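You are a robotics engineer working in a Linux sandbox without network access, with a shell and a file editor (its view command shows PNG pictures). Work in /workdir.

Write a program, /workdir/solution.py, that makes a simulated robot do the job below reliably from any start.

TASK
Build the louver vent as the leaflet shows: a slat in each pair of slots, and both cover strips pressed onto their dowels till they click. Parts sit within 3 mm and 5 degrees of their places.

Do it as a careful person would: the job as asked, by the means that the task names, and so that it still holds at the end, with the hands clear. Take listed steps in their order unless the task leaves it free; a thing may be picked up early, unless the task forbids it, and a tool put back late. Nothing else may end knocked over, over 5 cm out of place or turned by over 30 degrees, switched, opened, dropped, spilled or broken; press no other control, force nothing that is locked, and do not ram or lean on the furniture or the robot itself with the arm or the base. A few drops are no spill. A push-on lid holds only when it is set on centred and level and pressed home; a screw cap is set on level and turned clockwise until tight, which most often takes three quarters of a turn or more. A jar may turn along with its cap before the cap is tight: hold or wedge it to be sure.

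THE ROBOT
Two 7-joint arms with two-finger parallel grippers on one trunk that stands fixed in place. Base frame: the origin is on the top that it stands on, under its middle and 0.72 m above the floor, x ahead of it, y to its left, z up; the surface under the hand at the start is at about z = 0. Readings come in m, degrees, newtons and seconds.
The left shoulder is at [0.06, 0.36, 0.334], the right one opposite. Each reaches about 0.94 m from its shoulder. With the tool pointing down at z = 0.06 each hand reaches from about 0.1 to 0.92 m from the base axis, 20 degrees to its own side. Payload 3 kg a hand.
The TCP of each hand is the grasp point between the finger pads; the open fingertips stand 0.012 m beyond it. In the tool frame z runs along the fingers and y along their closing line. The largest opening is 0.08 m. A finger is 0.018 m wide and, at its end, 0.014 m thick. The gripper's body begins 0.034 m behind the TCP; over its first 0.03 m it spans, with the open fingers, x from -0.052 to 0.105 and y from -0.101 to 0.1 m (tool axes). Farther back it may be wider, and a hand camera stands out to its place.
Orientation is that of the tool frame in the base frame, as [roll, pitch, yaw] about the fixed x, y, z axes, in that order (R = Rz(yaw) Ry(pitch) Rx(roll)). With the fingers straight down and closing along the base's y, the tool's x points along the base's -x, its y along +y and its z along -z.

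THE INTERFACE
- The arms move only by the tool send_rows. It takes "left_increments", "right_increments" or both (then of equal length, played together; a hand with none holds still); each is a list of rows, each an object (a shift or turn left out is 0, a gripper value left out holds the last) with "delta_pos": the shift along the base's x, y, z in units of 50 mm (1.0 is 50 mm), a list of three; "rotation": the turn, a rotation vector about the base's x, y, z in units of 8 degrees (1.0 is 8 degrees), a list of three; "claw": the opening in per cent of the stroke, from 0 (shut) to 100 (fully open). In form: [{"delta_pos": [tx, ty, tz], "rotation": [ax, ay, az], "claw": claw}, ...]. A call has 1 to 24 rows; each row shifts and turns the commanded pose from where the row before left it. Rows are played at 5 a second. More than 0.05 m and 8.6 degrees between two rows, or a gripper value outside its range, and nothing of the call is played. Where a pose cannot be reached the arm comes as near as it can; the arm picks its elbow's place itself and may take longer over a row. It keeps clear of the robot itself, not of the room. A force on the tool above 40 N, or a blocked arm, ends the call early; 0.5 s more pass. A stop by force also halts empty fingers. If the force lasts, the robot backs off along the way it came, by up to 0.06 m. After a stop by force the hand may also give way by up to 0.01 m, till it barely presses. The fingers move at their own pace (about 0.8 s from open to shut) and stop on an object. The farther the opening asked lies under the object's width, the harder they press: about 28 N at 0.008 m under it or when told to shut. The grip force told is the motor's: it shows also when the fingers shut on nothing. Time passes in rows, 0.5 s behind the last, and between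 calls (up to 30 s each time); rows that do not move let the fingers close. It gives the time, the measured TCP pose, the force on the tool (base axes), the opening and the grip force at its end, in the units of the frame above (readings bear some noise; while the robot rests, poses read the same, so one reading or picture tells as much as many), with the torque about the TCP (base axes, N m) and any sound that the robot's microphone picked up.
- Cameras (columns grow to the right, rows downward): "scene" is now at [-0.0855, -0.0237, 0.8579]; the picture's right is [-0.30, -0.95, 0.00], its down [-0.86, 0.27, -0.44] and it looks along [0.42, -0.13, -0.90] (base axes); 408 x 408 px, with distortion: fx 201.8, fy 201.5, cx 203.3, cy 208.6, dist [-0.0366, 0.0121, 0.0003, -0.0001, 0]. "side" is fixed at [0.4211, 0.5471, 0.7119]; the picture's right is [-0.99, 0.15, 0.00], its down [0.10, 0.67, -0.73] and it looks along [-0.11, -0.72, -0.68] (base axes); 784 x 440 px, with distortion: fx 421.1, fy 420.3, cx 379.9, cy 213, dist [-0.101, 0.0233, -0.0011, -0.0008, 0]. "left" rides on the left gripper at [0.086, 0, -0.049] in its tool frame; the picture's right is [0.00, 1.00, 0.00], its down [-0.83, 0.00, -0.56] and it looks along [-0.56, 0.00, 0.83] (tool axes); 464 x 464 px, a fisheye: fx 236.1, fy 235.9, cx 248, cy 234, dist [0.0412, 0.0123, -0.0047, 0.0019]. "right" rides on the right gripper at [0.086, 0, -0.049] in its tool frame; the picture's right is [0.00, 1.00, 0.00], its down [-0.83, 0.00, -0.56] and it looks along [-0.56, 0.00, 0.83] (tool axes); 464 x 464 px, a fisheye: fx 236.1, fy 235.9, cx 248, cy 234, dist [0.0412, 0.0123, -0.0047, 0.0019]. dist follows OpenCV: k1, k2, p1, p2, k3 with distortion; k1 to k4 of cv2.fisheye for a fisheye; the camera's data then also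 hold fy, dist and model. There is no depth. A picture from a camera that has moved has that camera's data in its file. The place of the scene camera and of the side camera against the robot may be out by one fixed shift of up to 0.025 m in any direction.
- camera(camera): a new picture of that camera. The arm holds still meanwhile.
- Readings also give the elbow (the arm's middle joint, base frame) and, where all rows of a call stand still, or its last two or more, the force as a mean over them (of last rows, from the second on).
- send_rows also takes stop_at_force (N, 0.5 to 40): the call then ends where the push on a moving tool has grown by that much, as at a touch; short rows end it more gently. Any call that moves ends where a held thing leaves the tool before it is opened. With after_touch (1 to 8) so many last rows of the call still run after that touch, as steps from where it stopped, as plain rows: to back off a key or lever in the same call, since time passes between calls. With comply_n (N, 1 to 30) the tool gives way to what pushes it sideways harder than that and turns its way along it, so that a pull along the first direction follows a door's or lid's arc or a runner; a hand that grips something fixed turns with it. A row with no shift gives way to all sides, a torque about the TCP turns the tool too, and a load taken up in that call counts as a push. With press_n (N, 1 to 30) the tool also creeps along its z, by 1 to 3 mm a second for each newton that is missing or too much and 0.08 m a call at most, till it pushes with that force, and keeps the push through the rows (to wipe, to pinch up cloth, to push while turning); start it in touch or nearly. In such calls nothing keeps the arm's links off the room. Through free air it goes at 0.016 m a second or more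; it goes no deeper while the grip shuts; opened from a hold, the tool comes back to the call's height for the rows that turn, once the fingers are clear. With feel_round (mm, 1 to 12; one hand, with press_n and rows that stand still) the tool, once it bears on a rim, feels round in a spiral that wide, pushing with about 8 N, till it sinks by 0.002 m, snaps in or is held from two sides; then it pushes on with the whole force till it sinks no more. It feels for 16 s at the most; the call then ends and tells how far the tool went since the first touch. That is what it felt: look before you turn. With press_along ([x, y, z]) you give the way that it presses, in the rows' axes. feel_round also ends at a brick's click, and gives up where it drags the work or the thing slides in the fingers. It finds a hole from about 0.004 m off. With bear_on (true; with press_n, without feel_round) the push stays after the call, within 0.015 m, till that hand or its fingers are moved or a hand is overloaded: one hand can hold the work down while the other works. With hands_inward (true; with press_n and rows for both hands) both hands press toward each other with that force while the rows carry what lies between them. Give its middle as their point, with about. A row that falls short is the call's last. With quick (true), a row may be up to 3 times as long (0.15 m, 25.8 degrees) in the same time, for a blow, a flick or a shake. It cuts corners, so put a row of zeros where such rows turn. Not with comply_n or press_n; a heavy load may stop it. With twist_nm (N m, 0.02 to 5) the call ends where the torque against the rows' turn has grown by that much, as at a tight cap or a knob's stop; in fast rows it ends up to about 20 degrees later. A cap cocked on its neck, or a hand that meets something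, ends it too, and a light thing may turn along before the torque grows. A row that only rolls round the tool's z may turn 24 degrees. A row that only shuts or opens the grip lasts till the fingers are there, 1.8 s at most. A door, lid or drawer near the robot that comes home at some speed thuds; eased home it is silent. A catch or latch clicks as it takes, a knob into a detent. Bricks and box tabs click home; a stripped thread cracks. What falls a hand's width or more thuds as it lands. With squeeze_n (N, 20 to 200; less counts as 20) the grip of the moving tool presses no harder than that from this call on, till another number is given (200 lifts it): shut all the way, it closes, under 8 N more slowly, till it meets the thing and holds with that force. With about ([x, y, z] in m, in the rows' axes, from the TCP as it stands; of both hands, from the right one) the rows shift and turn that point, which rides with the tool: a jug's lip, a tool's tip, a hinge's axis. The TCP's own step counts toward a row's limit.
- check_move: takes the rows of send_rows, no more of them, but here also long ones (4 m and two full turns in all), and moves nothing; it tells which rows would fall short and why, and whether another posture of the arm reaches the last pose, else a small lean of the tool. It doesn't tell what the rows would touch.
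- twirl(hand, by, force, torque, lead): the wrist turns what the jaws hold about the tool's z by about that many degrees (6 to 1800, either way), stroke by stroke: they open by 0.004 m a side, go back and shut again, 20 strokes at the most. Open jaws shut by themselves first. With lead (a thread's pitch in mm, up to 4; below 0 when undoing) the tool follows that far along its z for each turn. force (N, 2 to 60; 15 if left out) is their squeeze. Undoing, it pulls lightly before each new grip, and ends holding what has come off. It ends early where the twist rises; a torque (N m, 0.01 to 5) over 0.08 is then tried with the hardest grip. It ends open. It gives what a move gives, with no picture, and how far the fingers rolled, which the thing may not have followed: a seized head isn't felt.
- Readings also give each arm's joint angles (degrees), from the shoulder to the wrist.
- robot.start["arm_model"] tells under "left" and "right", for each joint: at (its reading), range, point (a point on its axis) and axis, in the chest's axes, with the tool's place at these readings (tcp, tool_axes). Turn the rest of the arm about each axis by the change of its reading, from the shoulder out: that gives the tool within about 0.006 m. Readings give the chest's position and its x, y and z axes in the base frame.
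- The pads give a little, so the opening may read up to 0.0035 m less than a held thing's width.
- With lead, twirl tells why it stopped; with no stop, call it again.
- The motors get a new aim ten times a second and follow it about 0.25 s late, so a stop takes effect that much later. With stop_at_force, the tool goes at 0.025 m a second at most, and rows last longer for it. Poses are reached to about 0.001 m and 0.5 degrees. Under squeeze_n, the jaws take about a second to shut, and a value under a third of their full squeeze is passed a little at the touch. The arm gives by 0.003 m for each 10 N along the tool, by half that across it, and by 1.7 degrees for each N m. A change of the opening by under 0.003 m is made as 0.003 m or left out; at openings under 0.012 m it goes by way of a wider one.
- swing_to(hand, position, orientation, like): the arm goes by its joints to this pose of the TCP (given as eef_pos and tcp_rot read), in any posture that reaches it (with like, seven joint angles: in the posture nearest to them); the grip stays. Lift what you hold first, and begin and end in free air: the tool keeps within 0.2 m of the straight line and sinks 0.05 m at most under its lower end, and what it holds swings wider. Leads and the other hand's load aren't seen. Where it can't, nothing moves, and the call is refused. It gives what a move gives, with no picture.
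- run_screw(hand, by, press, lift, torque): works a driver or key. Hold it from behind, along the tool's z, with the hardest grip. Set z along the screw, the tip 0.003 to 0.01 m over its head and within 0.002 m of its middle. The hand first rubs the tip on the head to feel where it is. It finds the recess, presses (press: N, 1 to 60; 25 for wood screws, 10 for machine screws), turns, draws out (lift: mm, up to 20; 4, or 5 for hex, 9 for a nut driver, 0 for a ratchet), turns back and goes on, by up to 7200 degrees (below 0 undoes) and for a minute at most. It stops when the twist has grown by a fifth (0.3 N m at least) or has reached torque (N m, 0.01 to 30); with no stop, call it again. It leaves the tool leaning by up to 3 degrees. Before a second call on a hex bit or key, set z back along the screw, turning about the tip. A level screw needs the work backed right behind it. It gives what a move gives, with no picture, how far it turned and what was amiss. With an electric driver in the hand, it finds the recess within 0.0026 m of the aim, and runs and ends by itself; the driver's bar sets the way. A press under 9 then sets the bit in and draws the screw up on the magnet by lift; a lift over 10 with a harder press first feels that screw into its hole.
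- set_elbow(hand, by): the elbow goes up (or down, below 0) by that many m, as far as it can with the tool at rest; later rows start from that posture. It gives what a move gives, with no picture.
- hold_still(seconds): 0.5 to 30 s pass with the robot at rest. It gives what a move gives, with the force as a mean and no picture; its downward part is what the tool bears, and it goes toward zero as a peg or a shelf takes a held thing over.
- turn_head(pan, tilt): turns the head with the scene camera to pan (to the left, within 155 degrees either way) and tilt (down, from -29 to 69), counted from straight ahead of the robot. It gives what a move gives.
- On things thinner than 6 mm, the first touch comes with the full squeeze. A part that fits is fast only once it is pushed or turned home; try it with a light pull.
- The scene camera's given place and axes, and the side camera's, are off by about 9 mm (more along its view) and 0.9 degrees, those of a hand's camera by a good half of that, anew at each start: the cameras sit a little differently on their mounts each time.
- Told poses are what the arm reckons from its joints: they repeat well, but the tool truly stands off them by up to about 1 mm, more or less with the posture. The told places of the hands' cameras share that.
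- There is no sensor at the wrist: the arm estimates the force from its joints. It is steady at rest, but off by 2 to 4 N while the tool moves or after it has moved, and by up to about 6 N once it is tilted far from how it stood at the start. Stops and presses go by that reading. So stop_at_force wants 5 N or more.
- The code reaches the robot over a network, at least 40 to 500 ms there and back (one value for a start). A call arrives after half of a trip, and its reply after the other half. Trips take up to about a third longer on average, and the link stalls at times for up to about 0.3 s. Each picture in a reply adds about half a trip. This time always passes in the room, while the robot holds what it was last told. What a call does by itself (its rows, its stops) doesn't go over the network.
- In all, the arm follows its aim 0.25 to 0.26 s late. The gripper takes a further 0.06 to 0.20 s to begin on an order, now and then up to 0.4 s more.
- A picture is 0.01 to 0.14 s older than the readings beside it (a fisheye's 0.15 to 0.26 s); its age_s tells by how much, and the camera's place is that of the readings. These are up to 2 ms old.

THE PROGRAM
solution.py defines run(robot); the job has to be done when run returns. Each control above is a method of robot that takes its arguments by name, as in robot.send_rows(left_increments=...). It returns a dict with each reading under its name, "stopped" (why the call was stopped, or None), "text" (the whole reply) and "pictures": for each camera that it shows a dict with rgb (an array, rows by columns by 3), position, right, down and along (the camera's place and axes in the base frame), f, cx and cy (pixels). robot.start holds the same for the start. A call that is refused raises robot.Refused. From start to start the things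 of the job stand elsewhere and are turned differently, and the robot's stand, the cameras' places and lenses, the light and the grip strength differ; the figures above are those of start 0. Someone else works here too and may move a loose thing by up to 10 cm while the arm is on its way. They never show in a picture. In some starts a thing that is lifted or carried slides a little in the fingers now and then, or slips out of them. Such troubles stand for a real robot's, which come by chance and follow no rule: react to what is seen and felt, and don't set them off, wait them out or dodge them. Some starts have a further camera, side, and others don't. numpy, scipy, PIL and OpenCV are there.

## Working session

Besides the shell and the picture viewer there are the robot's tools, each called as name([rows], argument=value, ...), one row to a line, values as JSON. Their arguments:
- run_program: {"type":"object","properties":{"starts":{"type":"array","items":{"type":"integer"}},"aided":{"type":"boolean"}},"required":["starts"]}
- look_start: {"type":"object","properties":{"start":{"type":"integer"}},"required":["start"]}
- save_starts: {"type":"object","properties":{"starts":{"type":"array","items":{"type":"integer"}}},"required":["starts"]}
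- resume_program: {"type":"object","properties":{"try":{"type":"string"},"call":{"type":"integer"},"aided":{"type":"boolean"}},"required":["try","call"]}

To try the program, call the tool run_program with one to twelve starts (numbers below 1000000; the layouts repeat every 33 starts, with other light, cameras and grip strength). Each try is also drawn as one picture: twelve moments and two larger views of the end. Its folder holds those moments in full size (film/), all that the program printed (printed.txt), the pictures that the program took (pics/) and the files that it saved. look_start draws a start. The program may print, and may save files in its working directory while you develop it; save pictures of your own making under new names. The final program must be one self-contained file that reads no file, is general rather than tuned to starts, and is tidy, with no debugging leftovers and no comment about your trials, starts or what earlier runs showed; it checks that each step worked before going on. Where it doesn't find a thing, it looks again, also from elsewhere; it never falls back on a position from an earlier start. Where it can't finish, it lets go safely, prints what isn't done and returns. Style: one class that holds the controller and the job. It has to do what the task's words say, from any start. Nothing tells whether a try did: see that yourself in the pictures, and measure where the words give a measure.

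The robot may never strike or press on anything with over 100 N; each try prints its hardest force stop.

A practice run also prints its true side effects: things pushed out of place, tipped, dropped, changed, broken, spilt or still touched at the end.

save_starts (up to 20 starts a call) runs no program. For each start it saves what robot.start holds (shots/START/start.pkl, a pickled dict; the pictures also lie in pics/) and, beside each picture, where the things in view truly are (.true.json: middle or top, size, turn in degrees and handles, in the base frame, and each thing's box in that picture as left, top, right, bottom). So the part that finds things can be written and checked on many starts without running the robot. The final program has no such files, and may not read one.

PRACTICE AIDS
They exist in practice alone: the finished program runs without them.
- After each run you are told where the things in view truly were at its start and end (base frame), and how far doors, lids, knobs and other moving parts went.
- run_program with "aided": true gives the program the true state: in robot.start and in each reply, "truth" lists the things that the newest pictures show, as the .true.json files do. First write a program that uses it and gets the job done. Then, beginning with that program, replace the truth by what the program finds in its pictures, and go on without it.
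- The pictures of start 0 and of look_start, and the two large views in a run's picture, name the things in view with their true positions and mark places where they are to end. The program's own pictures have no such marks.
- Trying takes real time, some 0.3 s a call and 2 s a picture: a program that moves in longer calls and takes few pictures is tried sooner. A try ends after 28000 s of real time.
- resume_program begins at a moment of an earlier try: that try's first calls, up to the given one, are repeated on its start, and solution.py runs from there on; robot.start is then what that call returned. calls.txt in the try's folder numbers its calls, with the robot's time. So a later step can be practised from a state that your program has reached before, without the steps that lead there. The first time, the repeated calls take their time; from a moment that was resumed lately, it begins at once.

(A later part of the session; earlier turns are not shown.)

View /workdir/runs/060_start184/film.png

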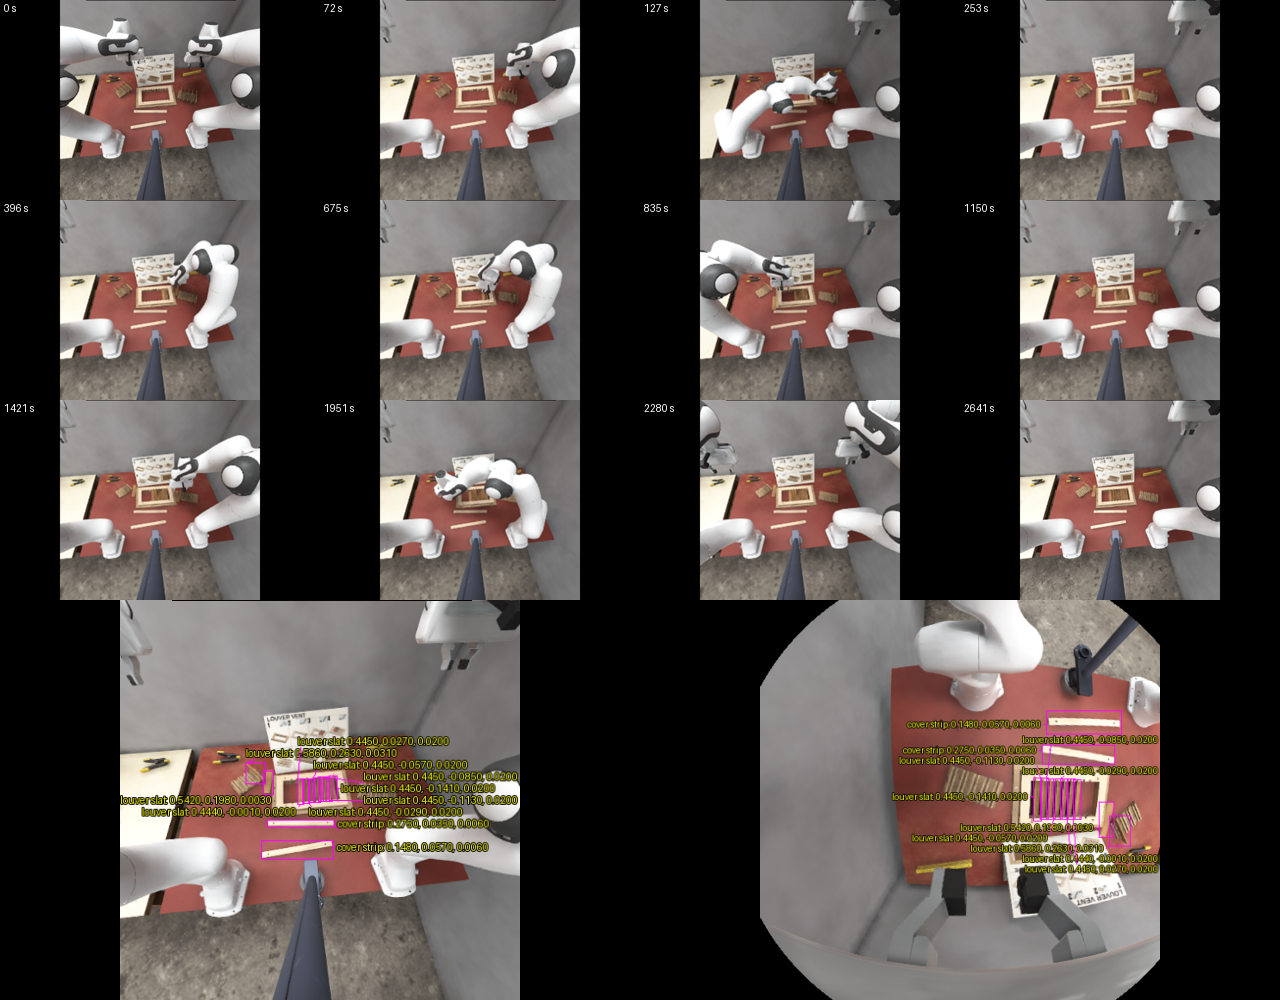

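```bash
cd /workdir && cat src/50_job.py | sed -n 1,470p
```

```text
    # ---------------------------------------------------------------- knowing the bench

    def survey(self):
        """Pictures of the whole bench from both raised hands."""
        for hand in HANDS * 2:
            self.park(hand, SURVEY)
        return [self.look(hand) for hand in HANDS]

    def looks(self, views=None):
        """Pictures of the bench for one search after another: from both raised hands, then from over its middle."""
        yield views or self.survey()
        for hand in HANDS:
            self.travel(hand, shift(0.36, self.arm[hand].shoulder[1] / 4, 0.42) @ DOWN @ turn("y", 20))
            yield [self.look(hand)]

    def find_frame(self, first_views):
        for views in self.looks(first_views):
            for place in self.search(views, (*MIDDLE, 0.025), 0.5, 0.005, range(0, 180, 4),
                                     self.frame_score, 0.45, (0.3, 0.2)):
                return at_height(place, 0)
        raise RuntimeError("the frame was not found")

    def know_frame(self, views=None):
        """Finds the frame and measures it with each hand, unless its place is known."""
        if not self.frames:
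            self.frame = self.find_frame(views)
            for hand in HANDS * 3:
                if hand not in self.frames:
                    self.calibrate(hand)
        if not self.frames:
            raise RuntimeError("the frame could not be measured")

    def calibrate(self, hand):
        """Measures the frame, and how the camera sits on the hand, from several sides."""
        ahead = shift(*self.frame[:3, 3]) @ turn("z", heading(self.away()))
        side, views = np.sign(self.arm[hand].shoulder[1]), []
        for y, z, yaw, roll in ((0, 0.24, 0, 0), (0.05, 0.14, -40, 0), (-0.05, 0.14, 40, 0), (0.07, 0.125, 0, -25)):
            spot = ahead @ shift(0, side * y, z) @ turn("z", side * yaw + self.chance.uniform(-5, 5))
            pose = spot @ turn("x", side * roll) @ DOWN @ turn("y", 10)
            if self.strain(hand, pose) < math.inf and self.travel(hand, pose):
                views.append(self.look(hand))
        top, angles = carry(self.frame, (0, 0, 0.025)), heading(self.frame[:, 0]) + np.arange(-6, 7)
        if found := views and self.search(views[:1], top, 0.05, 0.002, angles, self.frame_score, 0.3, (0.3, 0.2)):
            mount = self.mount[hand]
            fit = best_of(self.align(views, mount, at_height(found[0], 0) @ turn("z", flip)) for flip in (0, 180))
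            self.mount[hand] = fit.mount if fit.met > 0.72 else mount
            if fit.met > 0.72:
                self.frame = self.frames[hand] = fit.pose

    def align(self, views, mount, place):
        """Fits the frame from a rough place, and the camera's mount along with it."""
        hand, edges = views[0].hand, self.frame_edges()
        self.mount[hand] = mount
        sight = carry(place, (0, 0, FRAME_TOP)) - self.camera(views[0])[:3, 3]
        starts = [shift(*(0.004 * self.away() - depth * sight / sight[2])) @ place
                  for depth in np.arange(-0.02, 0.031, 0.005)]
        fit = best_of(self.fit(views[:1], edges, PALE, start, (0.004, 0.004, 0.004, 0.7, 0.7, 1)) for start in starts)
        self.mount[hand] = inv(views[0].tool) @ raised(self.camera(views[0]), -fit.pose[2, 3])
        for play in (0.003, 0.001):
            doubt = play, play, 0.0001, 0.02, 0.02, 100 * play
            fit = self.fit(views, edges, PALE, level(fit.pose, 0), doubt, (play, 170 * play))
            fit.mount = self.mount[hand] = self.mount[hand] @ fit.mount
        return fit

    def find_leaflet(self, first_views):
        """The middle of the leaflet's foot, with x away from the robot; if unseen, all behind the frame is avoided."""
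        behind = shift(*self.frame[:3, 3]) @ turn("z", heading(self.away())) @ shift(FRAME_OUT[1] + 0.04)
        angles, size = heading(self.away()) - np.arange(78, 103, 1.5), (LEAFLET[1], LEAFLET[0])
        for views in self.looks(first_views):
            for place in self.search(views, behind[:3, 3], 0.2, 0.004, angles, self.leaflet_score, 0.9, size):
                return place @ turn("z", 90)
        return behind

    def outline_bench(self, views):
        """Finds the leaflet and the bench's outline."""
        self.leaflet = self.find_leaflet(views)
        size, cell = 201, 0.01
        red = (self.overhead(views, (*MIDDLE, 0), size, cell)[..., 0] > 0.6).astype(np.uint8)
        red = cv2.morphologyEx(red, cv2.MORPH_OPEN, np.ones((3, 3)))
        patches = cv2.findContours(red, cv2.RETR_EXTERNAL, cv2.CHAIN_APPROX_NONE)[0]
        points = np.concatenate([patch for patch in patches if cv2.contourArea(patch) > 100])
        self.bench = ((cv2.convexHull(points) - (size - 1) / 2) * cell + MIDDLE).astype(np.float32)

    def inland(self, pose):
        """How far a place lies within the bench's outline."""
        return cv2.pointPolygonTest(self.bench, tuple(pose[:2, 3]), True)

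    def on_bench(self, pose):
        """Whether a place is on the bench, and neither on the frame nor on or behind the leaflet."""
        on_frame = (np.abs(carry(inv(self.frame), pose[:3, 3])[:2]) < (0.2, 0.13)).all()
        x, y, _ = carry(inv(self.leaflet), pose[:3, 3])
        in_sight = x < -0.022 or abs(y) > LEAFLET[1] / 2 + 0.02 + 0.6 * x
        return in_sight and not on_frame and self.inland(pose) > 0.02

    def without_decoys(self, views):
        """The views with what is not to be taken for a part marked as not clear: yellow tools and the leaflet."""
        sheet = self.sheets()[0][0] @ turn("z", 90)
        for view in views:
            view.clear *= 1 - cv2.dilate(cv2.erode(view.yellow, np.ones((3, 3))), np.ones((21, 21)))
            for height in np.arange(0.004, LEAFLET[2] - 0.01, 0.02):
                self.hide_part(view, sheet @ shift(z=height), (LEAFLET[1] - 0.01, 0, 0.02))
        return views

    def list_slats(self, views):
        """Finds the stands, and the slats in each of them with the help of a closer picture."""
        self.slats, angles = [], range(0, 180, 3)
        stands = self.search(views, (*MIDDLE, 0.035), 0.7, 0.008, angles[::5], self.stand_score, 0.15, (0.14, 0.14))
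        for stand in list(filter(self.on_bench, stands))[:2]:
            centre = at_height(stand, SLAT_TOP)[:3, 3]
            close = self.look_round(centre, [(*self.chance.uniform(-0.015, 0.015, 2), 0.22)])
            least, size = 0.8 if close else 0.5, (0.13, 0.025)
            for place in self.search(views + close, centre, 0.15, 0.0015, angles, self.slat_score, least, size):
                if self.on_bench(place) and all(apart(place, known)[0] > 0.025 for known in self.slats):
                    self.slats.append(place @ DOWN)
        self.grooves += [slat for slat in self.slats if all(apart(slat, groove)[0] > 0.02 for groove in self.grooves)]

    def list_strips(self, views):
        centre, angles = (*MIDDLE, STRIP[2]), range(0, 180, 2)
        found = self.search(views, centre, 0.7, 0.004, angles, self.strip_score, 0.7, (0.3, 0.024))
        self.strips = [place @ DOWN for place in found if self.on_bench(place)][:2 - len(self.covers)]

    def search_again(self, parts, lister):
        """Lists parts anew if none is known, looking from one place after another; tells whether any is known then."""
        for views in () if parts() else self.looks():
            lister(views)
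            if parts():
                break
        return bool(parts())

    def sheets(self, inset=0.0):
        """The leaflet's two sides, as boxes (pose, size); an inset allows for the hand's rounded corners."""
        feet = (inset, 20), (LEAFLET[0] - inset, -20)
        return [(self.leaflet @ shift(x) @ turn("y", lean), (0, *LEAFLET[1:])) for x, lean in feet]

    def solids(self):
        """All that is known to stand on the bench, as boxes (pose, size)."""
        top, (x_out, y_out), (x_in, y_in) = raised(self.frame, FRAME_TOP) @ DOWN, FRAME_OUT, FRAME_IN
        boxes = [(top @ shift(x, y, -DOWEL[2]), DOWEL) for x in (-DOWEL_X, DOWEL_X) for y in (-DOWEL_Y, DOWEL_Y)]
        for s in (-1, 1):
            boxes += [(top @ shift(0, s * (y_in + y_out) / 2), (2 * x_out, y_out - y_in, FRAME_TOP)),
                      (top @ shift(s * (x_in + x_out) / 2), (x_out - x_in, 2 * y_in, FRAME_TOP)),
                      (top @ shift(0, s * (y_out + 0.012), 0.016), (2 * x_out + 0.048, 0.024, 0.02)),
                      (top @ shift(s * (x_out + 0.012), 0, 0.016), (0.024, 2 * y_out, 0.02))]
        for groove in self.grooves:
            boxes += [(at_height(groove, z), (0.1, width, z)) for width, z in ((0.04, 0.012), (0.018, 0.024))]
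        boxes += [(slat, SLAT) for slat in self.slats + self.slats_in()]
        return self.sheets(0.01) + boxes + [(strip, STRIP) for strip in self.strips + self.covers]

    @staticmethod
    def obstacles(part, boxes):
        """Points of the bench and of the boxes that are near a part, without that part itself."""
        bench = shift(*part[:2, 3]), (0.3, 0.3, 0)
        points = np.concatenate([block(pose, size) for pose, size in [bench, *boxes] if pose is not part])
        return points[np.linalg.norm(points - part[:3, 3], axis=1) < 0.26]

    @staticmethod
    def clearance(tool, size, points):
        """The least gap between the points and the hand, as that comes in along its z and shuts on a part."""
        x, y, z = carry(inv(tool), points).T
        boxes = [(-0.034, 0.034, -1, 0.101, -0.034), (-0.052, 0.105, -1, 0.03, -0.034)]
        boxes += [(-0.009, 0.009, 0.58 * size[1], OPENING[size] / 2 + thickness, reach)
                  for thickness, reach in ((0.0145, FINGERTIP - 0.005), (0.022, -0.006), (0.029, -0.016))]
        return min(np.max([left - x, x - right, inner - np.abs(y), np.abs(y) - outer, z - reach], axis=0).min()
                   for left, right, inner, outer, reach in boxes)

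    # ---------------------------------------------------------------- taking a part

    def choose(self, parts, size, places):
        """The easiest way to bring one of the parts to its place: which hand, and where on the part it grips."""
        options, best = [], SimpleNamespace(cost=math.inf)
        for part in parts:
            boxes, room = (self.sheets(), 0.013) if parts is self.slats else (self.solids(), 0.003)
            points = self.obstacles(part, boxes)
            for (rank, grip), flip in itertools.product(GRIPS[size], (0, 180)):
                grasp = part @ turn("z", flip) @ inv(grip)
                gap = self.clearance(grasp, size, points)
                for hand in self.frames if gap > -0.001 else ():
                    effort = rank + 400 * max(room - gap, 0) + 0.2 * (hand in self.parked)
                    for distance, rotation in (apart(pose, grasp) for tried, pose in self.barred if tried == hand):
                        effort += 2 * (distance < 0.006 and rotation < 5) + 0.4 * (distance < 0.08)
                    for extra, place in places(grip, part):
                        cost = effort + extra + np.dot(apart(grasp @ grip, place), (2, 1 / 150))
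                        options.append(SimpleNamespace(cost=cost, hand=hand, part=part, size=size,
                                                       grip=grip, grasp=grasp, place=place, groove=None))
        for option in sorted(options, key=lambda item: item.cost):
            for pose in (option.grasp, option.place @ inv(option.grip)):
                if option.cost < best.cost:
                    option.cost += self.strain(option.hand, pose, at_height(pose, max(pose[2, 3], SWING)))
            if option.cost < best.cost:
                best = option
        return best if best.cost < math.inf else None

    def holds(self, hand, size):
        return abs(self.opening(hand) - size[1] + 0.001) < 0.003

    def fetch(self, plan, locate=None):
        """Goes over the planned part, measures it if told how to, and takes it; tells whether it is held."""
        hand, part = plan.hand, plan.grasp @ plan.grip
        self.barred.append((hand, plan.grasp))
        self.grip(hand, OPENING[plan.size])
        if not self.travel(hand, shift(*-HOVER[plan.size] * part[:3, 2]) @ plan.grasp):
            return False
        if locate and (part := locate(self.look(hand), part)) is None:
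            return False
        plan.grasp = part @ inv(plan.grip)
        if not self.take(plan):
            return False
        self.barred, self.tried, self.dragged_to = [], [], []
        return True

    def take(self, plan):
        """Comes down on a part, shuts the fingers and lifts it; lets go again if it is not held."""
        hand, size, grasp, back = plan.hand, plan.size, plan.grasp, -plan.part[:3, 2]
        hover, near = shift(*HOVER[size] * back) @ grasp, shift(*0.021 * back) @ grasp
        if self.move(hand, hover) and self.move(hand, near, step=0.005, stop_at_force=10):
            self.settle(hand, near, 0.001)
            end = shift(*-0.021 * back) @ self.aim[hand]
            self.move(hand, end, step=0.002 if size == FLAT else 0.005, stop_at_force=10)
        if apart(self.tool(hand), grasp)[0] < 0.0055:
            if size == FLAT:
                self.ease(hand, grasp, back)
            self.grip(hand, 0)
            shut = not self.state["stopped"] and self.opening(hand) > 0.003
            if shut and self.draw_out(plan) and self.holds(hand, size):
                return True
            self.grip(hand, OPENING[size])
        self.move(hand, shift(*0.03 * back) @ self.aim[hand], step=0.015)
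        return False

    def ease(self, hand, grasp, back):
        """Takes the weight off fingertips that have come down on the bench, where they would jam as they shut."""
        held_up = 0 if self.state["stopped"] else max((self.tool(hand) - grasp)[:3, 3] @ back, 0)
        self.move(hand, shift(*(held_up + 0.0003) * back) @ self.aim[hand])

    def draw_out(self, plan):
        """Lifts a gripped part; one in a slot is drawn along that, and toward its higher end to free the lower."""
        x, y, z = np.abs(carry(inv(self.frame), block(plan.grasp @ plan.grip, plan.size))).T
        if ((x < FRAME_IN[0]) & (np.abs(y - FRAME_IN[1] - 0.006) < 0.004) & (z < FRAME_TOP - 0.003)).any():
            slot, length = self.frame[:3, 0] + self.frame[:3, 2], plan.part[:3, 0]
            ways, force = [0.011 * slot, 0.035 * slot + np.clip(0.4 * length[2], -0.03, 0.03) * length], 20
        elif self.holds(plan.hand, plan.size):
            ways, force = [(0, 0, 0.02)], 10
        else:
            return False
        path = [shift(*way) @ self.aim[plan.hand] for way in ways]
        return self.move(plan.hand, *path, step=0.005, stop_at_force=force)

    def measure_held(self, view, size, grip):
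        """How a part sits in the fingers; it may have slid, and swung round by its weight or as it was drawn out."""
        def measure(pose):
            swing = 0.7 + 50 * abs(grip[0, 3])
            for doubt in ((0.002, 0.0005, 0.003, 0.3, swing, 0.4), (0.001, 0.0003, 0.002, 0.2, 0.7, 0.2)):
                edges = self.strip_edges() if size == STRIP else self.near_outline(view, pose, size)
                fit = self.fit([view], edges, LIGHT if size == STRIP else BROWN, pose, doubt)
                pose = fit.pose
            return fit

        fit = measure(view.tool @ grip)
        if fit.met < (0.5 if size == SLAT else 0.7):
            pitches = (0, 5, -5, 10, -10, 15, -15) if size == SLAT else np.array([0, 6, 12, 20]) * -np.sign(grip[0, 3])
            slides = itertools.product(pitches, (0, -0.007, 0.007), (0, 0.005, -0.005))
            fit = best_of(measure(view.tool @ turn("y", pitch) @ grip @ shift(x, 0, z)) for pitch, x, z in slides)
        return fit

    def measure_frame(self, view):
        """The frame's pose in a close view; if it is not there, what was known of its place is dropped."""
        known = self.frames.get(view.hand, self.frame)
        for cover in self.covers:
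            self.hide_part(view, cover, STRIP)
        fit = self.fit([view], self.frame_edges(), PALE, known, (0.0015, 0.0015, 0.001, 0.25, 0.25, 0.3))
        if fit.met < 0.15:
            self.frames = {}
            return None
        return fit.pose if fit.met > 0.4 else known

    def hide_part(self, view, pose, size):
        cuts = np.linspace(-size[0] / 2, size[0] / 2, 13)
        for ends in zip(cuts, cuts[1:]):
            self.hide(view, carry(pose, list(itertools.product(ends, (-size[1] / 2, size[1] / 2), (0, size[2])))))

    def present(self, plan, stage):
        """Shows the held part at stage(grip) until a picture confirms how it is held; gives that picture."""
        for _ in range(4):
            view = self.holds(plan.hand, plan.size) and self.look(plan.hand)
            if not self.holds(plan.hand, plan.size):
                break
            fit, before = self.measure_held(view, plan.size, plan.grip), plan.grip
            if fit.met > 0.35:
                plan.grip = inv(view.tool) @ fit.pose
                distance, rotation = apart(plan.grip, before)
                if distance < 0.006 and rotation < 3:
                    self.hide_part(view, fit.pose, plan.size)
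                    return view
            aside = shift(0, *self.chance.uniform(-0.003, 0, 2))
            self.move(plan.hand, stage(plan.grip) @ aside @ inv(plan.grip), step=0.01)
        return None

    def shelves(self, size, grip):
        """Where a held part can be put down on the frame: a strip along its middle, a slat on the near rail."""
        place = shift(*-0.0875 * (size != STRIP) * self.away()) @ raised(self.frame, FRAME_TOP + size[2])
        roll = math.degrees(math.atan2(-grip[1, 2], grip[1, 1]))
        return [place @ turn("z", flip) @ DOWN @ turn("x", roll) for flip in (0, 180)]

    def lay_down(self, plan):
        """Puts a part that is still held down to be taken anew, and notes where to look for it."""
        hand, tool = plan.hand, inv(plan.grip)
        if self.opening(hand) > 0.003:
            places = self.shelves(plan.size, plan.grip) if plan.groove is None else [plan.groove]
            costs = [self.strain(hand, place @ tool) + apart(place @ tool, self.aim[hand])[1] / 150 for place in places]
            if self.bring(plan, raised(places[np.argmin(costs)], 0.035)):
                self.settle(hand, self.aim[hand])
        if self.opening(hand) > 0.003:
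            self.move(hand, at_height(self.aim[hand], FINGERTIP), step=0.004, stop_at_force=7)
            self.grip(hand, OPENING[plan.size])
        self.lost = self.tool(hand) @ plan.grip

    # ---------------------------------------------------------------- a part that has got away

    def look_round(self, centre, spots=((0, 0, 0.22), (0, 0.11, 0.16), (-0.09, 0, 0.16), (0, -0.11, 0.16))):
        """Pictures of a place from spots over it; by default from above and from three sides."""
        ahead, views = shift(*centre[:2]) @ turn("z", heading(self.away())), []
        beyond = max((centre - self.frame[:3, 3]) @ self.away(), 0)
        pitch = np.interp(beyond, (0.12, 0.2), (20, 0))
        poses = [ahead @ shift(0.06 - beyond + x, y, z) @ DOWN @ turn("y", pitch) for x, y, z in spots]
        hand = min(self.frames, key=lambda h: sum(min(self.strain(h, pose), 3) for pose in poses) + (h in self.parked))
        self.withdraw(hand)
        self.grip(hand, 0.08)
        for pose in poses:
            if self.inland(pose) > 0.06 and self.strain(hand, pose) < math.inf and self.travel(hand, pose):
                views.append(self.look(hand))
        return views

    @staticmethod
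    def as_flat(slat):
        """The pose of a slat by one of its faces instead of by its upper edge."""
        return slat @ shift(0, SLAT[1] / 2, SLAT[2] / 2) @ turn("x", 90)

    @staticmethod
    def as_upright(flat):
        """The pose of a leaning or standing slat by its upper edge instead of by one of its faces."""
        return flat @ shift(z=FLAT[2] / 2) @ turn("x", math.copysign(90, flat[2, 1])) @ shift(z=-SLAT[2] / 2)

    @staticmethod
    def coincide(size, a, b, reach):
        """Whether two poses of a lying part are parallel and within a reach along its length, width and height."""
        offset = inv(a @ shift(z=size[2] / 2)) @ b @ shift(z=size[2] / 2)
        return (np.abs(offset[:3, 3]) < reach).all() and abs(offset[0, 0]) > 0.99

    def berths(self):
        """The empty slots and grooves that a slat may fall into."""
        grooves = [groove for groove in self.grooves if all(apart(groove, slat)[0] > 0.02 for slat in self.slats)]
        return [self.home(self.frame, slot) for slot in self.empty] + grooves

    def berth_of(self, flat):
        """The index of the berth that a slat at this pose stands in, or None."""
        for index, berth in enumerate(map(self.as_flat, self.berths())):
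            reach = (0.006, 0.009, 0.004) if index < len(self.empty) else (0.02, 0.009, 0.009)
            if self.coincide(FLAT, berth, flat, reach) and abs(berth[:3, 2] @ flat[:3, 2]) > 0.95:
                return index
        return None

    def accounted_for(self, size, pose):
        """Whether a part at this pose is one that waits where it is known to or is in its place already."""
        if size == STRIP:
            return any(self.coincide(STRIP, strip, pose, (0.06, 0.012, 0.008)) for strip in self.covers + self.strips)
        slats = map(self.as_flat, self.slats + self.slats_in())
        return any(self.coincide(FLAT, slat, pose, (0.04, 0.013, 0.011)) for slat in slats)

    def plausibility(self, size, pose):
        """0 for a part that would pass through other things at this pose, less than 1 if nothing known bears it."""
        core = block(pose @ shift(z=size[2] / 2), (size[0], size[1] - size[2], 0))
        gaps = np.min([(np.abs(carry(inv(box @ shift(z=extent[2] / 2)), core)) - np.divide(extent, 2)).max(axis=1)
                       for box, extent in self.solids()], axis=0)
        if np.mean(gaps < -0.001) > 0.095:
            return 0
        return 1 if min(gaps.min(), core[:, 2].min()) < size[2] / 2 + 0.006 else 0.7

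    @staticmethod
    def levelled(size, pose):
        """A pose that is nearly flat on the bench or on the frame, made exactly so."""
        middle = pose @ shift(z=size[2] / 2)
        for floor in (0, FRAME_TOP):
            if abs(middle[2, 3] - floor - size[2] / 2) < 0.003 and pose[2, 2] < -0.97 and abs(pose[2, 0]) < 0.05:
                return level(middle, floor + size[2]) @ OVER
        return pose

    def attempts(self, size, pose):
        return sum(self.coincide(size, tried, pose, (0.01, 0.01, 0.01)) for tried in self.tried)

    def merit(self, size, likeness, pose):
        """How far a pose is believed to be that of the missing part."""
        if size == FLAT and self.berth_of(pose) is not None:
            return likeness * 1.25
        if self.accounted_for(size, pose) or self.inland(pose) < 0:
            return 0
        return likeness * self.plausibility(size, pose) - 0.05 * self.attempts(size, pose)

    def guesses(self, views, size, expected):
        """Rough poses that a stray part may have: lying at some height, or for a slat standing or in a berth."""
        (x, y, _), angles, poses = expected[:3, 3], range(0, 180, 3), [expected]
        score = functools.partial(self.lying_score, size)
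        for view, z in itertools.product(views[::2], (0.008, 0.028, 0.048)):
            found = self.search([view], (x, y, z), 0.17, 0.002, angles, score, 0.1, (0.85 * size[0], 0.008))
            poses += [place @ DOWN for place in found[:5]]
        if size == FLAT:
            for z in (SLAT[2], SLAT_TOP, FRAME_TOP + SLAT[2]):
                found = self.search(views[:1], (x, y, z), 0.12, 0.0015, angles, self.slat_score, 0.42, (0.13, 0.012))
                standing = [self.as_flat(place @ DOWN) for place in found]
                poses += [pose for pose in standing if not self.accounted_for(FLAT, pose)][:2]
            poses += [self.as_flat(berth) for berth in self.berths() if apart(berth, expected)[0] < 0.22]
        return poses

    def strips_by_holes(self, views):
        """Strips that lie along the frame, where their edges hardly show against the rails."""
        top, angles = carry(self.frame, (0, 0, FRAME_TOP + STRIP[2])), heading(self.frame[:, 0]) + np.arange(-9, 9, 0.6)
        found = self.search(views, top, 0.12, 0.0013, angles, self.holes_score, 1.3, (0.3, 0.03))
        return [place @ DOWN for place in found]

    def find_stray(self, size, expected):
        """The pose of a slat or strip that lies astray near an expected one, or None."""
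        views = self.without_decoys(self.look_round(expected[:3, 3]))
        if len(views) > 1:
            fits = [self.climb(views, size, guess) for guess in self.guesses(views, size, expected)]
            fits += [(0.5, strip) for strip in self.strips_by_holes(views)] if size == STRIP else []
            merit, pose = max(((self.merit(size, *fit), fit[1]) for fit in fits), key=lambda item: item[0])
            if merit > 0.25:
                return self.levelled(size, pose)
        self.searched.append(expected)
        return None

    def suspect_place(self, size):
        """The likeliest place on the whole bench for a missing part, among those not searched yet."""
        views, score = self.without_decoys(self.survey()), functools.partial(self.lying_score, size)
        for place in self.search(views, (*MIDDLE, 0.02), 0.7, 0.005, range(0, 180, 5), score, 0.05, (0.1, 0.1)):
            fresh = all(np.linalg.norm((place - other)[:2, 3]) > 0.06 for other in self.searched)
            if fresh and self.inland(place) > 0:
                return place @ DOWN
        raise RuntimeError("a part is missing")

    def ways_out(self, size, pose):
        """The shifts that best take a hemmed-in part into the open, as (cost, shift); lengthwise ones are surest."""
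        centre, half, ways = pose @ shift(z=size[2] / 2), np.divide(size, 2), []
        points = self.obstacles(pose, self.solids())
        points = points[points[:, 2] > 0.003]
        tall = [(0, 0, 0), *(arm.shoulder for arm in self.arm.values())]
        tall = np.r_[tall, carry(self.leaflet, [(0.1, -0.17, 0), (0.1, 0, 0), (0.1, 0.17, 0)])]
        for angle, reach in itertools.product(range(0, 360, 30), (0.05, 0.09, 0.13)):
            way = carry(turn("z", angle), reach * level(pose, 0)[:3, 0])
            passing = (carry(inv(shift(*share * way) @ centre), points) for share in np.linspace(0.2, 1, 5))
            struck = sum((np.abs(local) < half * (0.96, 0.65, 0.7)).all(axis=1).sum() for local in passing)
            end = shift(*way) @ centre
            x, y, _ = carry(inv(level(end, 0)), points).T
            beside = [np.sum((np.abs(x - s * half[0]) < 0.025) & (np.abs(y) < half[1] + 0.025)) for s in (-0.7, 0.7)]
            nearness = np.sum(np.linalg.norm((tall - end[:3, 3])[:, :2], axis=1) ** -2)
            crowding = (3 * struck + min(beside) + 0.2 * max(beside) + nearness) / 100 + 5 * (self.inland(end) < 0.08)
            failures = sum(apart(shift(*way) @ pose, goal)[0] < 0.02 for goal in self.dragged_to)
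            ways.append((crowding + failures + reach + 0.3 * bool(angle % 180), way))
        return sorted(ways, key=lambda item: item[0])[:10]

    def drag(self, size, pose):
        """Moves a hemmed-in part with the shut fingertips, behind its end or else on its top; gives its new pose."""
        top, plans = level(pose, pose[2, 3]) @ OVER, []

        def ends(way, grip, spot):
            off_middle, would_ride_up = apart(spot, top)[0] / size[0], abs(grip[2, 0]) > 0.1
            cost = would_ride_up if off_middle > 0.5 else 1 + 5 * off_middle
            return [(cost, shift(*way) @ spot @ turn("z", flip)) for flip in (0, 180)]

        for cost, way in self.ways_out(size, pose):
```

```bash
cd /workdir && cat src/50_job.py | sed -n 470,840p
```

```text
        for cost, way in self.ways_out(size, pose):
            along = way @ top[:3, 0] / np.linalg.norm(way)
            behind = pose @ shift(-np.sign(along) * (size[0] / 2 + 0.02), 0, size[2] / 2)
            behind = level(behind, behind[2, 3] - size[2] / 2) @ OVER
            spots = [top @ shift(share * size[0]) for share in (0, -0.16, 0.16, -0.4, 0.4)]
            spots += [behind] if abs(along) > 0.99 else []
            if plan := self.choose(spots, SPOT, functools.partial(ends, way)):
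                plans.append((cost + plan.cost, plan, way, plan.part is not behind))
        if not plans:
            return pose
        _, plan, way, on_top = min(plans, key=lambda item: item[0])
        self.slide(plan, way, on_top)
        self.dragged_to.append(shift(*way) @ pose)
        return self.dragged_to[-1]

    def slide(self, plan, way, on_top):
        """Sets the shut fingertips down at a spot and slides them along a way, as far as that goes easily."""
        hand = plan.hand
        self.barred.append((hand, plan.grasp))
        self.grip(hand, 0)
        if self.travel(hand, raised(plan.grasp, 0.02)):
            touched = not self.move(hand, raised(plan.grasp, -0.008 if on_top else -0.004), step=0.003, stop_at_force=6)
            if on_top and touched:
                self.bear(hand, self.rows(plan.grasp, [shift(*way) @ plan.grasp], 0.0055, 1), 6, stop_at_force=18)
            elif not on_top:
                self.move(hand, raised(self.tool(hand), 0.0013))
                self.move(hand, shift(*way) @ self.aim[hand], step=0.005, stop_at_force=12)
            self.lift_off(hand)

    def fetch_or_drag(self, size, part, plan, locate=None):
        """Picks a lying part up, or drags it if there is no plan or two have failed; tells whether it is held."""
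        feasible = plan and self.attempts(size, part) % 3 < 2
        self.tried.append(part)
        if feasible and self.fetch(plan, locate):
            return True
        self.lost = part if feasible else self.drag(size, part)
        return False

    def by_faces(self, flat):
        """A plan to take a steep slat by its faces, with a shallow grip that may right it somewhat, or None."""
        slat = self.as_upright(flat)
        tilt = math.degrees(math.atan2(slat[2, 1], -slat[2, 2]))
        for most in (5, 15, 25, 45) if abs(tilt) < 52 else ():
            righted = slat @ shift(z=0.008) @ turn("x", np.clip(tilt, -most, most)) @ shift(z=-0.008)
            if plan := self.choose([righted @ shift(z=-0.004)], SLAT, self.slat_places):
                plan.grip = plan.grip @ shift(z=0.004)
                return plan
        return None

    @staticmethod
    def can_offer(grip):
        """Whether a flat slat is held squarely and near the camera's end, which leaves room for the other hand."""
        return grip[0, 3] < -0.04 and grip[1, 1] > 0.99 and grip[0, 0] > 0.99

    def flat_places(self, grip, _):
        """A flat slat can be laid on the frame for a better grip, which is spared if the other hand can take it."""
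        return [(2.5 * (not self.can_offer(grip)), shelf) for shelf in self.shelves(FLAT, grip)]

    def hand_over(self, plan):
        """Passes a slat, held by its edges, to the other hand, which takes it by its faces; gives the new plan."""
        giver, taker, side = plan.hand, self.other(plan.hand), np.sign(self.arm[plan.hand].shoulder[1])
        x, y, _ = self.frame[:3, 3] - 0.03 * self.away()
        meeting = shift(x, np.clip(y, -0.07, 0.07), 0.17) @ turn("z", -15 * side) @ turn("x", -45 * side) @ DOWN
        if not self.can_offer(plan.grip) or not self.bring(plan, meeting) or not self.present(plan, lambda _: meeting):
            return None
        slat, grip = self.as_upright(self.tool(giver) @ plan.grip), GRIPS[SLAT][3][1]
        down, grasp = slat[:3, 2], slat @ inv(grip)
        self.grip(taker, OPENING[SLAT])
        if self.swing(taker, shift(*-0.11 * down) @ grasp):
            if self.move(taker, shift(*-0.03 * down) @ grasp) and self.move(taker, grasp, step=0.005, stop_at_force=8):
                self.grip(taker, 0)
            if self.holds(taker, SLAT):
                self.grip(giver, 0.056)
                self.move(giver, self.aim[giver] @ shift(z=-0.03), self.aim[giver] @ shift(z=-0.11))
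                places = self.slat_places(grip)
                _, place = min(places, key=lambda item: item[0] + self.strain(taker, item[1] @ inv(grip)))
                self.travel(taker, at_height(place @ inv(grip), 0.15))
                return SimpleNamespace(hand=taker, size=SLAT, grip=grip, place=place, groove=None)
            self.grip(taker, OPENING[SLAT])
            self.move(taker, shift(*-0.11 * down) @ grasp)
        self.travel(giver, at_height(plan.place @ inv(plan.grip), 0.15))
        return None

    def recover_slat(self):
        """Picks up the slat that got away, or brings it nearer to that; gives the plan for it, or None."""
        flat, self.lost = self.find_stray(FLAT, self.lost), None
        berth = None if flat is None else self.berth_of(flat)
        if berth is not None and berth < len(self.empty):
            self.empty.pop(berth)
        elif flat is None or berth is not None:
            self.slats = []
        else:
            plan = self.by_faces(flat) or self.choose([flat], FLAT, self.flat_places)
            hemmed_in = plan is None and any(apart(flat, slat)[0] < 0.09 for slat in self.slats)
            if hemmed_in and all(apart(flat, other)[0] > 0.02 for other in self.put_off):
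                self.put_off.append(flat)
            elif self.fetch_or_drag(FLAT, flat, plan):
                if passed := plan if plan.size == SLAT else self.hand_over(plan):
                    return passed
                self.lay_down(plan)
        return None

    # ---------------------------------------------------------------- the slats

    @staticmethod
    def home(frame, slot):
        """The pose of a slat that is all the way in its slots."""
        middle = frame @ shift(HOME_X - slot * SLOT_PITCH, 0, HOME_Z)
        return middle @ turn("y", 45) @ turn("z", 90) @ DOWN @ shift(z=-SLAT[2] / 2)

    def slats_in(self):
        return [self.home(self.frame, slot) for slot in range(SLOTS) if slot not in self.empty]

    def mouth(self, frame, tilt, side):
        """A slat that leans by tilt, with its lower edge just inside the mouths of the next pair of slots."""
        edge = frame @ shift(FIRST_MOUTH - self.empty[0] * SLOT_PITCH - 0.0039, 0, FRAME_TOP - 0.0047)
        return edge @ turn("y", tilt) @ turn("z", 90 * side) @ DOWN @ shift(z=-SLAT[2])

    def lean(self, grip, side, taken=None):
        """The most that a slat can lean at its slots before the hand's body nears the frame or a standing slat."""
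        tops = [carry(slat, np.linspace((-0.08, 0, 0), (0.08, 0, 0), 9)) for slat in self.slats if slat is not taken]
        for tilt in range(32, 14, -1):
            tool = self.mouth(self.frame, tilt, side) @ inv(grip)
            x, y, z = carry(inv(tool), np.reshape(tops, (-1, 3))).T
            struck = ((np.abs(x - 0.025) < 0.085) & (np.abs(y) < 0.106) & (z < -0.028)).any()
            if carry(tool, BODY_POINTS)[:, 2].min() > FRAME_TOP + 0.003 and not struck:
                break
        return tilt

    def slat_places(self, grip, slat=None):
        tilts = {side: self.lean(grip, side, slat) for side in (-1, 1)}
        return [(max(30 - tilt, 0) / 8, self.mouth(self.frame, tilt, side)) for side, tilt in tilts.items()]

    def locate_slat(self, view, expected):
        """The standing slat at an expected place, measured, or None."""
        angles, doubt = heading(expected[:, 0]) + np.arange(-9, 10, 1.5), (0.002, 0.001, 0.0002, 0.05, 0.05, 1)
        for place in self.search([view], expected[:3, 3], 0.02, 0.001, angles, self.slat_score, 0.6, (0.13, 0.025)):
            poses = [place @ OVER @ shift(x) for x in (0, -0.007, 0.007)]
            fit = best_of(self.fit([view], self.outline(view, pose, SLAT), WOOD, pose, doubt) for pose in poses)
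            if fit.met > 0.35:
                return level(fit.pose, SLAT_TOP) @ OVER
        return None

    def fetch_slat(self):
        """Takes a slat from a stand and gives its plan. Failing, it lists them anew or looks round, by turns."""
        known = self.search_again(lambda: self.slats, self.list_slats)
        plan = known and self.choose(self.slats, SLAT, self.slat_places)
        if not plan:
            self.lost = self.put_off.pop() if self.put_off else self.suspect_place(FLAT)
            return None
        self.slats = [slat for slat in self.slats if slat is not plan.part]
        if self.fetch(plan, self.locate_slat):
            plan.groove = plan.grasp @ plan.grip
            error = shift(*between(plan.part, plan.groove)[0])
            for poses in (self.slats, self.grooves):
                poses[:] = [error @ pose if apart(pose, plan.part)[0] < 0.18 else pose for pose in poses]
            return plan
        self.tried.append(self.as_flat(plan.part))
        if len(self.tried) % 2:
            self.slats = []
        else:
            self.lost = self.tried[-1]
        return None

    def slat_stage(self, hand, side, grip):
        """Where a slat is looked at: above its slots, with its near end in front of the plain top of the rail."""
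        eye = carry(inv(grip), self.mount[hand][:3, 3])
        behind = max(eye[0] + (SLAT[0] / 2 - eye[0]) * (SLAT[2] + 0.02 - eye[2]) / (z - eye[2]) for z in (0, SLAT[2]))
        mouth = self.mouth(self.frame, self.lean(grip, side), side)
        return shift(*-0.012 * self.frame[:3, 0]) @ mouth @ shift(np.clip(behind, 0.075, 0.096) - behind, 0, -0.027)

    def insert_slat(self, plan):
        """Brings the held slat over its slots, measures both and sets it in; tells whether it was let go there."""
        hand, side = plan.hand, np.sign(plan.place[:3, 0] @ -self.frame[:3, 1])
        stage = functools.partial(self.slat_stage, hand, side)
        goal = stage(plan.grip)
        origin, end = (carry(inv(self.frame), pose[:3, 3])[0] for pose in (self.aim[hand], goal))
        entry = shift(*(math.copysign(0.21, origin) - end) * self.frame[:3, 0]) @ goal
        path = [entry, goal] if abs(origin) > 0.21 and self.strain(hand, entry @ inv(plan.grip)) < math.inf else [goal]
        planned, view = plan.grip, self.bring(plan, *path) and self.present(plan, stage)
        if not view or abs((inv(planned) @ plan.grip)[2, 3]) > 0.005 or (frame := self.measure_frame(view)) is None:
            return False
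        return self.enter_slots(plan, self.mouth(frame, self.lean(plan.grip, side), side))

    def enter_slots(self, plan, mouth):
        """Dips one end in, slides it to its slot's back and lowers the other; lets go unless an end is caught."""
        hand, corner = plan.hand, shift(-SLAT[0] / 2, 0, SLAT[2])
        # A dowel stands right behind the first slot, which leaves less room for the raised end.
        dip, aside = corner @ turn("y", 4) @ inv(corner), 0.0028 if self.empty[0] else 0.0019
        above = mouth @ shift(aside, 0, -0.011) @ dip
        self.settle(hand, above @ inv(plan.grip))
        tool, free = inv(above) @ self.aim[hand], self.load(hand)
        steps = [mouth @ shift(x) @ dip for x in (aside, aside, -0.0013, -0.0013)]
        steps += [mouth @ shift(x, 0, 0.0015) for x in (-0.0013, -0.0013, 0, 0)]
        lowered = self.holds(hand, SLAT) and self.move(hand, *(step @ tool for step in steps), step=0.003, angle=1.5)
        entered = lowered and (free - self.load(hand)) @ mouth[:3, 2] < 4.7
        if entered:
            self.grip(hand, 0.012)
            self.send(hand, [{}])
        self.move(hand, mouth @ shift(z=-0.022) @ tool, step=0.01)
        return entered

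    def slat_height(self, view, slot):
        """How far up its slots a slat stands, or None if its upper edge is not seen all along them."""
        if (frame := self.measure_frame(view)) is None:
            return None
        home, lifts = self.home(frame, slot), np.arange(-0.001, 0.009, 0.00025)
        face = self.project(view, carry(home, np.linspace((-0.055, 0.003, 0.016), (0.055, 0.003, 0.016), 20)))[None]
        if np.mean(self.sample(view.red, face) > 0.5) > 0.2:
            return None
        poses = np.array([home @ shift(z=-lift) for lift in lifts])
        edges = np.array(self.edge((-0.066, -0.003, CHAMFER), (0.066, -0.003, CHAMFER), 36, (0, 1, 0)))
        quarters = self.contrast(view, poses, edges, 1.2).reshape(len(lifts), 4, -1).mean(axis=2)
        return lifts[quarters.argmax(axis=0)].max() if quarters.max(axis=0).min() > 0.3 else None

    def slat_is_home(self, hand):
        """Looks down on the newest slat, and pushes it along its slots if it has stopped short."""
        slot, tilted = self.empty[0], self.aim[hand]
        over = shift(*-0.04 * self.frame[:3, 0]) @ at_height(tilted, SWING)
        for pushes in range(4):
            self.move(hand, raised(self.aim[hand], 0.02), over)
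            height = self.slat_height(self.look(hand), slot)
            if height is not None and height < 0.0019:
                return True
            if height is None or pushes == 3:
                break
            top = self.home(self.frames.get(hand, self.frame), slot)
            upright = [tilted[:3, 0] * (1, 1, 0), tilted[:3, 1] * (1, 1, 0), (0, 0, -1)]
            push = rigid(upright, (*top[:2, 3], FRAME_TOP + FINGERTIP))
            self.grip(hand, 0)
            if self.strain(hand, push) < math.inf and self.move(hand, raised(push, 0.04)):
                self.move(hand, shift(*-0.014 * top[:3, 2]) @ push, push, step=0.003, stop_at_force=10)
        self.lost = self.as_flat(self.home(self.frame, slot))
        return False

    def build_slats(self):
        for _ in range(SLOTS + 45):
            self.know_frame()
            plan = self.fetch_slat() if self.lost is None else self.recover_slat()
            if plan and not self.insert_slat(plan):
                self.lay_down(plan)
            elif plan and self.slat_is_home(plan.hand):
                self.empty.pop(0)
            if not self.empty:
                return
        raise RuntimeError("a slat would not go in")

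    # ---------------------------------------------------------------- the cover strips

    @staticmethod
    def seat(frame, rail, flip):
        return frame @ shift(0, rail * DOWEL_Y, FRAME_TOP + STRIP[2]) @ turn("z", flip) @ DOWN

    def locate_strip(self, view, expected):
        """The strip on the bench at an expected place, measured, or None."""
        angles, doubt = heading(expected[:, 0]) + np.arange(-6, 7), (0.004, 0.002, 0.0005, 0.1, 0.1, 1)
        for place in self.search([view], expected[:3, 3], 0.025, 0.002, angles, self.strip_score, 0.3, (0.3, 0.024)):
            fit = self.fit([view], self.strip_edges(), LIGHT, place @ OVER, doubt)
            if fit.met > 0.45:
                return level(fit.pose, STRIP[2]) @ OVER
        return None

    def strip_places(self, rail, *_):
        return [(0, self.seat(self.frame, rail, flip)) for flip in (0, 180)]

    def fetch_strip(self, rail):
        """Takes a strip from the bench and gives its plan. Failing, it lists them anew or looks round, by turns."""
        if not self.search_again(lambda: self.strips, self.list_strips):
            self.lost = self.suspect_place(STRIP)
            return None
        plan = self.choose(self.strips, STRIP, functools.partial(self.strip_places, rail))
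        strip = plan.part if plan else self.strips[0]
        self.strips = [other for other in self.strips if other is not strip]
        if self.fetch_or_drag(STRIP, strip, plan, self.locate_strip):
            return plan
        if len(self.tried) % 2:
            self.strips, self.lost = [], None
        return None

    def recover_strip(self, rail):
        """Picks up the strip that got away, or brings it nearer to that; gives the plan for it, or None."""
        strip, self.lost = self.find_stray(STRIP, self.lost), None
        if strip is None:
            self.strips = []
            return None
        # A shallower grip keeps the fingertips above the edges of the rails.
        plan = self.choose([raised(strip, 0.0015)], STRIP, functools.partial(self.strip_places, rail))
        return plan if self.fetch_or_drag(STRIP, strip, plan) else None

    def set_strip(self, plan, rail):
        """Lowers the held strip over both dowels, feeling for them if need be; gives its seat if it is left there."""
        hand, flip = plan.hand, 180 * (plan.place[:3, 0] @ self.frame[:3, 0] > 0)
        stage, self.heard = shift(*-0.052 * rail * self.frame[:3, 1]) @ raised(plan.place, 0.022), ""
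        for _ in range(3):
            view = self.bring(plan, stage) and self.present(plan, lambda _: stage)
            if not view or (frame := self.measure_frame(view)) is None:
                break
            seat = self.seat(frame, rail, flip)
            tool = seat @ inv(plan.grip)
            self.move(hand, raised(self.aim[hand], 0.018), raised(tool, 0.04), raised(tool, 0.022), step=0.015)
            if not self.holds(hand, STRIP):
                break
            self.settle(hand, raised(tool, 0.015), 0.0003)
            if self.holds(hand, STRIP):
                self.move(hand, raised(self.aim[hand], -0.0155), step=0.003, stop_at_force=10)
            for _ in range(2):
                if self.holds(hand, STRIP) and self.tool(hand)[2, 3] > tool[2, 3] + 0.003:
                    self.bear(hand, [{}] * 5, 8, feel_round=3)
            move, rotation = between(tool, self.tool(hand))
            down = np.linalg.norm(move[:2]) < 0.0027 and move[2] < 0.003 and abs(rotation[2]) < 1
            if down or not self.holds(hand, STRIP):
                self.grip(hand, OPENING[STRIP])
                self.lift_off(hand)
                return seat
            self.lift_off(hand)
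        return None

    def press_strip(self, hand, seat):
        """Presses a strip down with shut fingertips until it clicks; one that rides on top of a dowel is not forced."""
        self.grip(hand, 0)
        for along in (0, 0.1, -0.1, 0):
            touch = seat @ shift(along, 0, -FINGERTIP)
            self.move(hand, raised(touch, 0.016), step=0.02)
            self.move(hand, raised(touch, -0.008), step=0.003, stop_at_force=8)
            self.bear(hand, [{}] * 9, 16, comply_n=4)
            seated = abs(self.tool(hand)[2, 3] - touch[2, 3]) < 0.004
            for force in (24, 30, 5) if seated else ():
                self.bear(hand, [{}] * 9, force, comply_n=4)
            self.lift_off(hand)
            if seated and ("snap" in self.heard or "click" in self.heard):
                return True
            if not seated:
                break
        self.lost = seat
        return False

    def build_strips(self):
        far = round(self.away() @ self.frame[:3, 1])
        for rail in (far, -far):
            for _ in range(20):
                self.know_frame()
                plan = self.fetch_strip(rail) if self.lost is None else self.recover_strip(rail)
                seat = plan and self.set_strip(plan, rail)
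                if plan and seat is None:
                    self.lay_down(plan)
                elif plan and self.press_strip(plan.hand, seat):
                    self.covers.append(seat)
                    break
            else:
                raise RuntimeError("a cover strip would not go on")

    # ---------------------------------------------------------------- the job

    def run(self):
        try:
            views = self.survey()
            self.know_frame(views)
            self.outline_bench(views)
            self.list_slats(views)
            self.list_strips(views)
            self.build_slats()
            self.build_strips()
        except RuntimeError as reason:
            print(f"Not finished, {reason}.")
            print(f"{len(self.empty)} slats and {2 - len(self.covers)} cover strips are not in place.")
        for hand in HANDS:
            self.park(hand)


def run(robot):
    LouverJob(robot).run()
```

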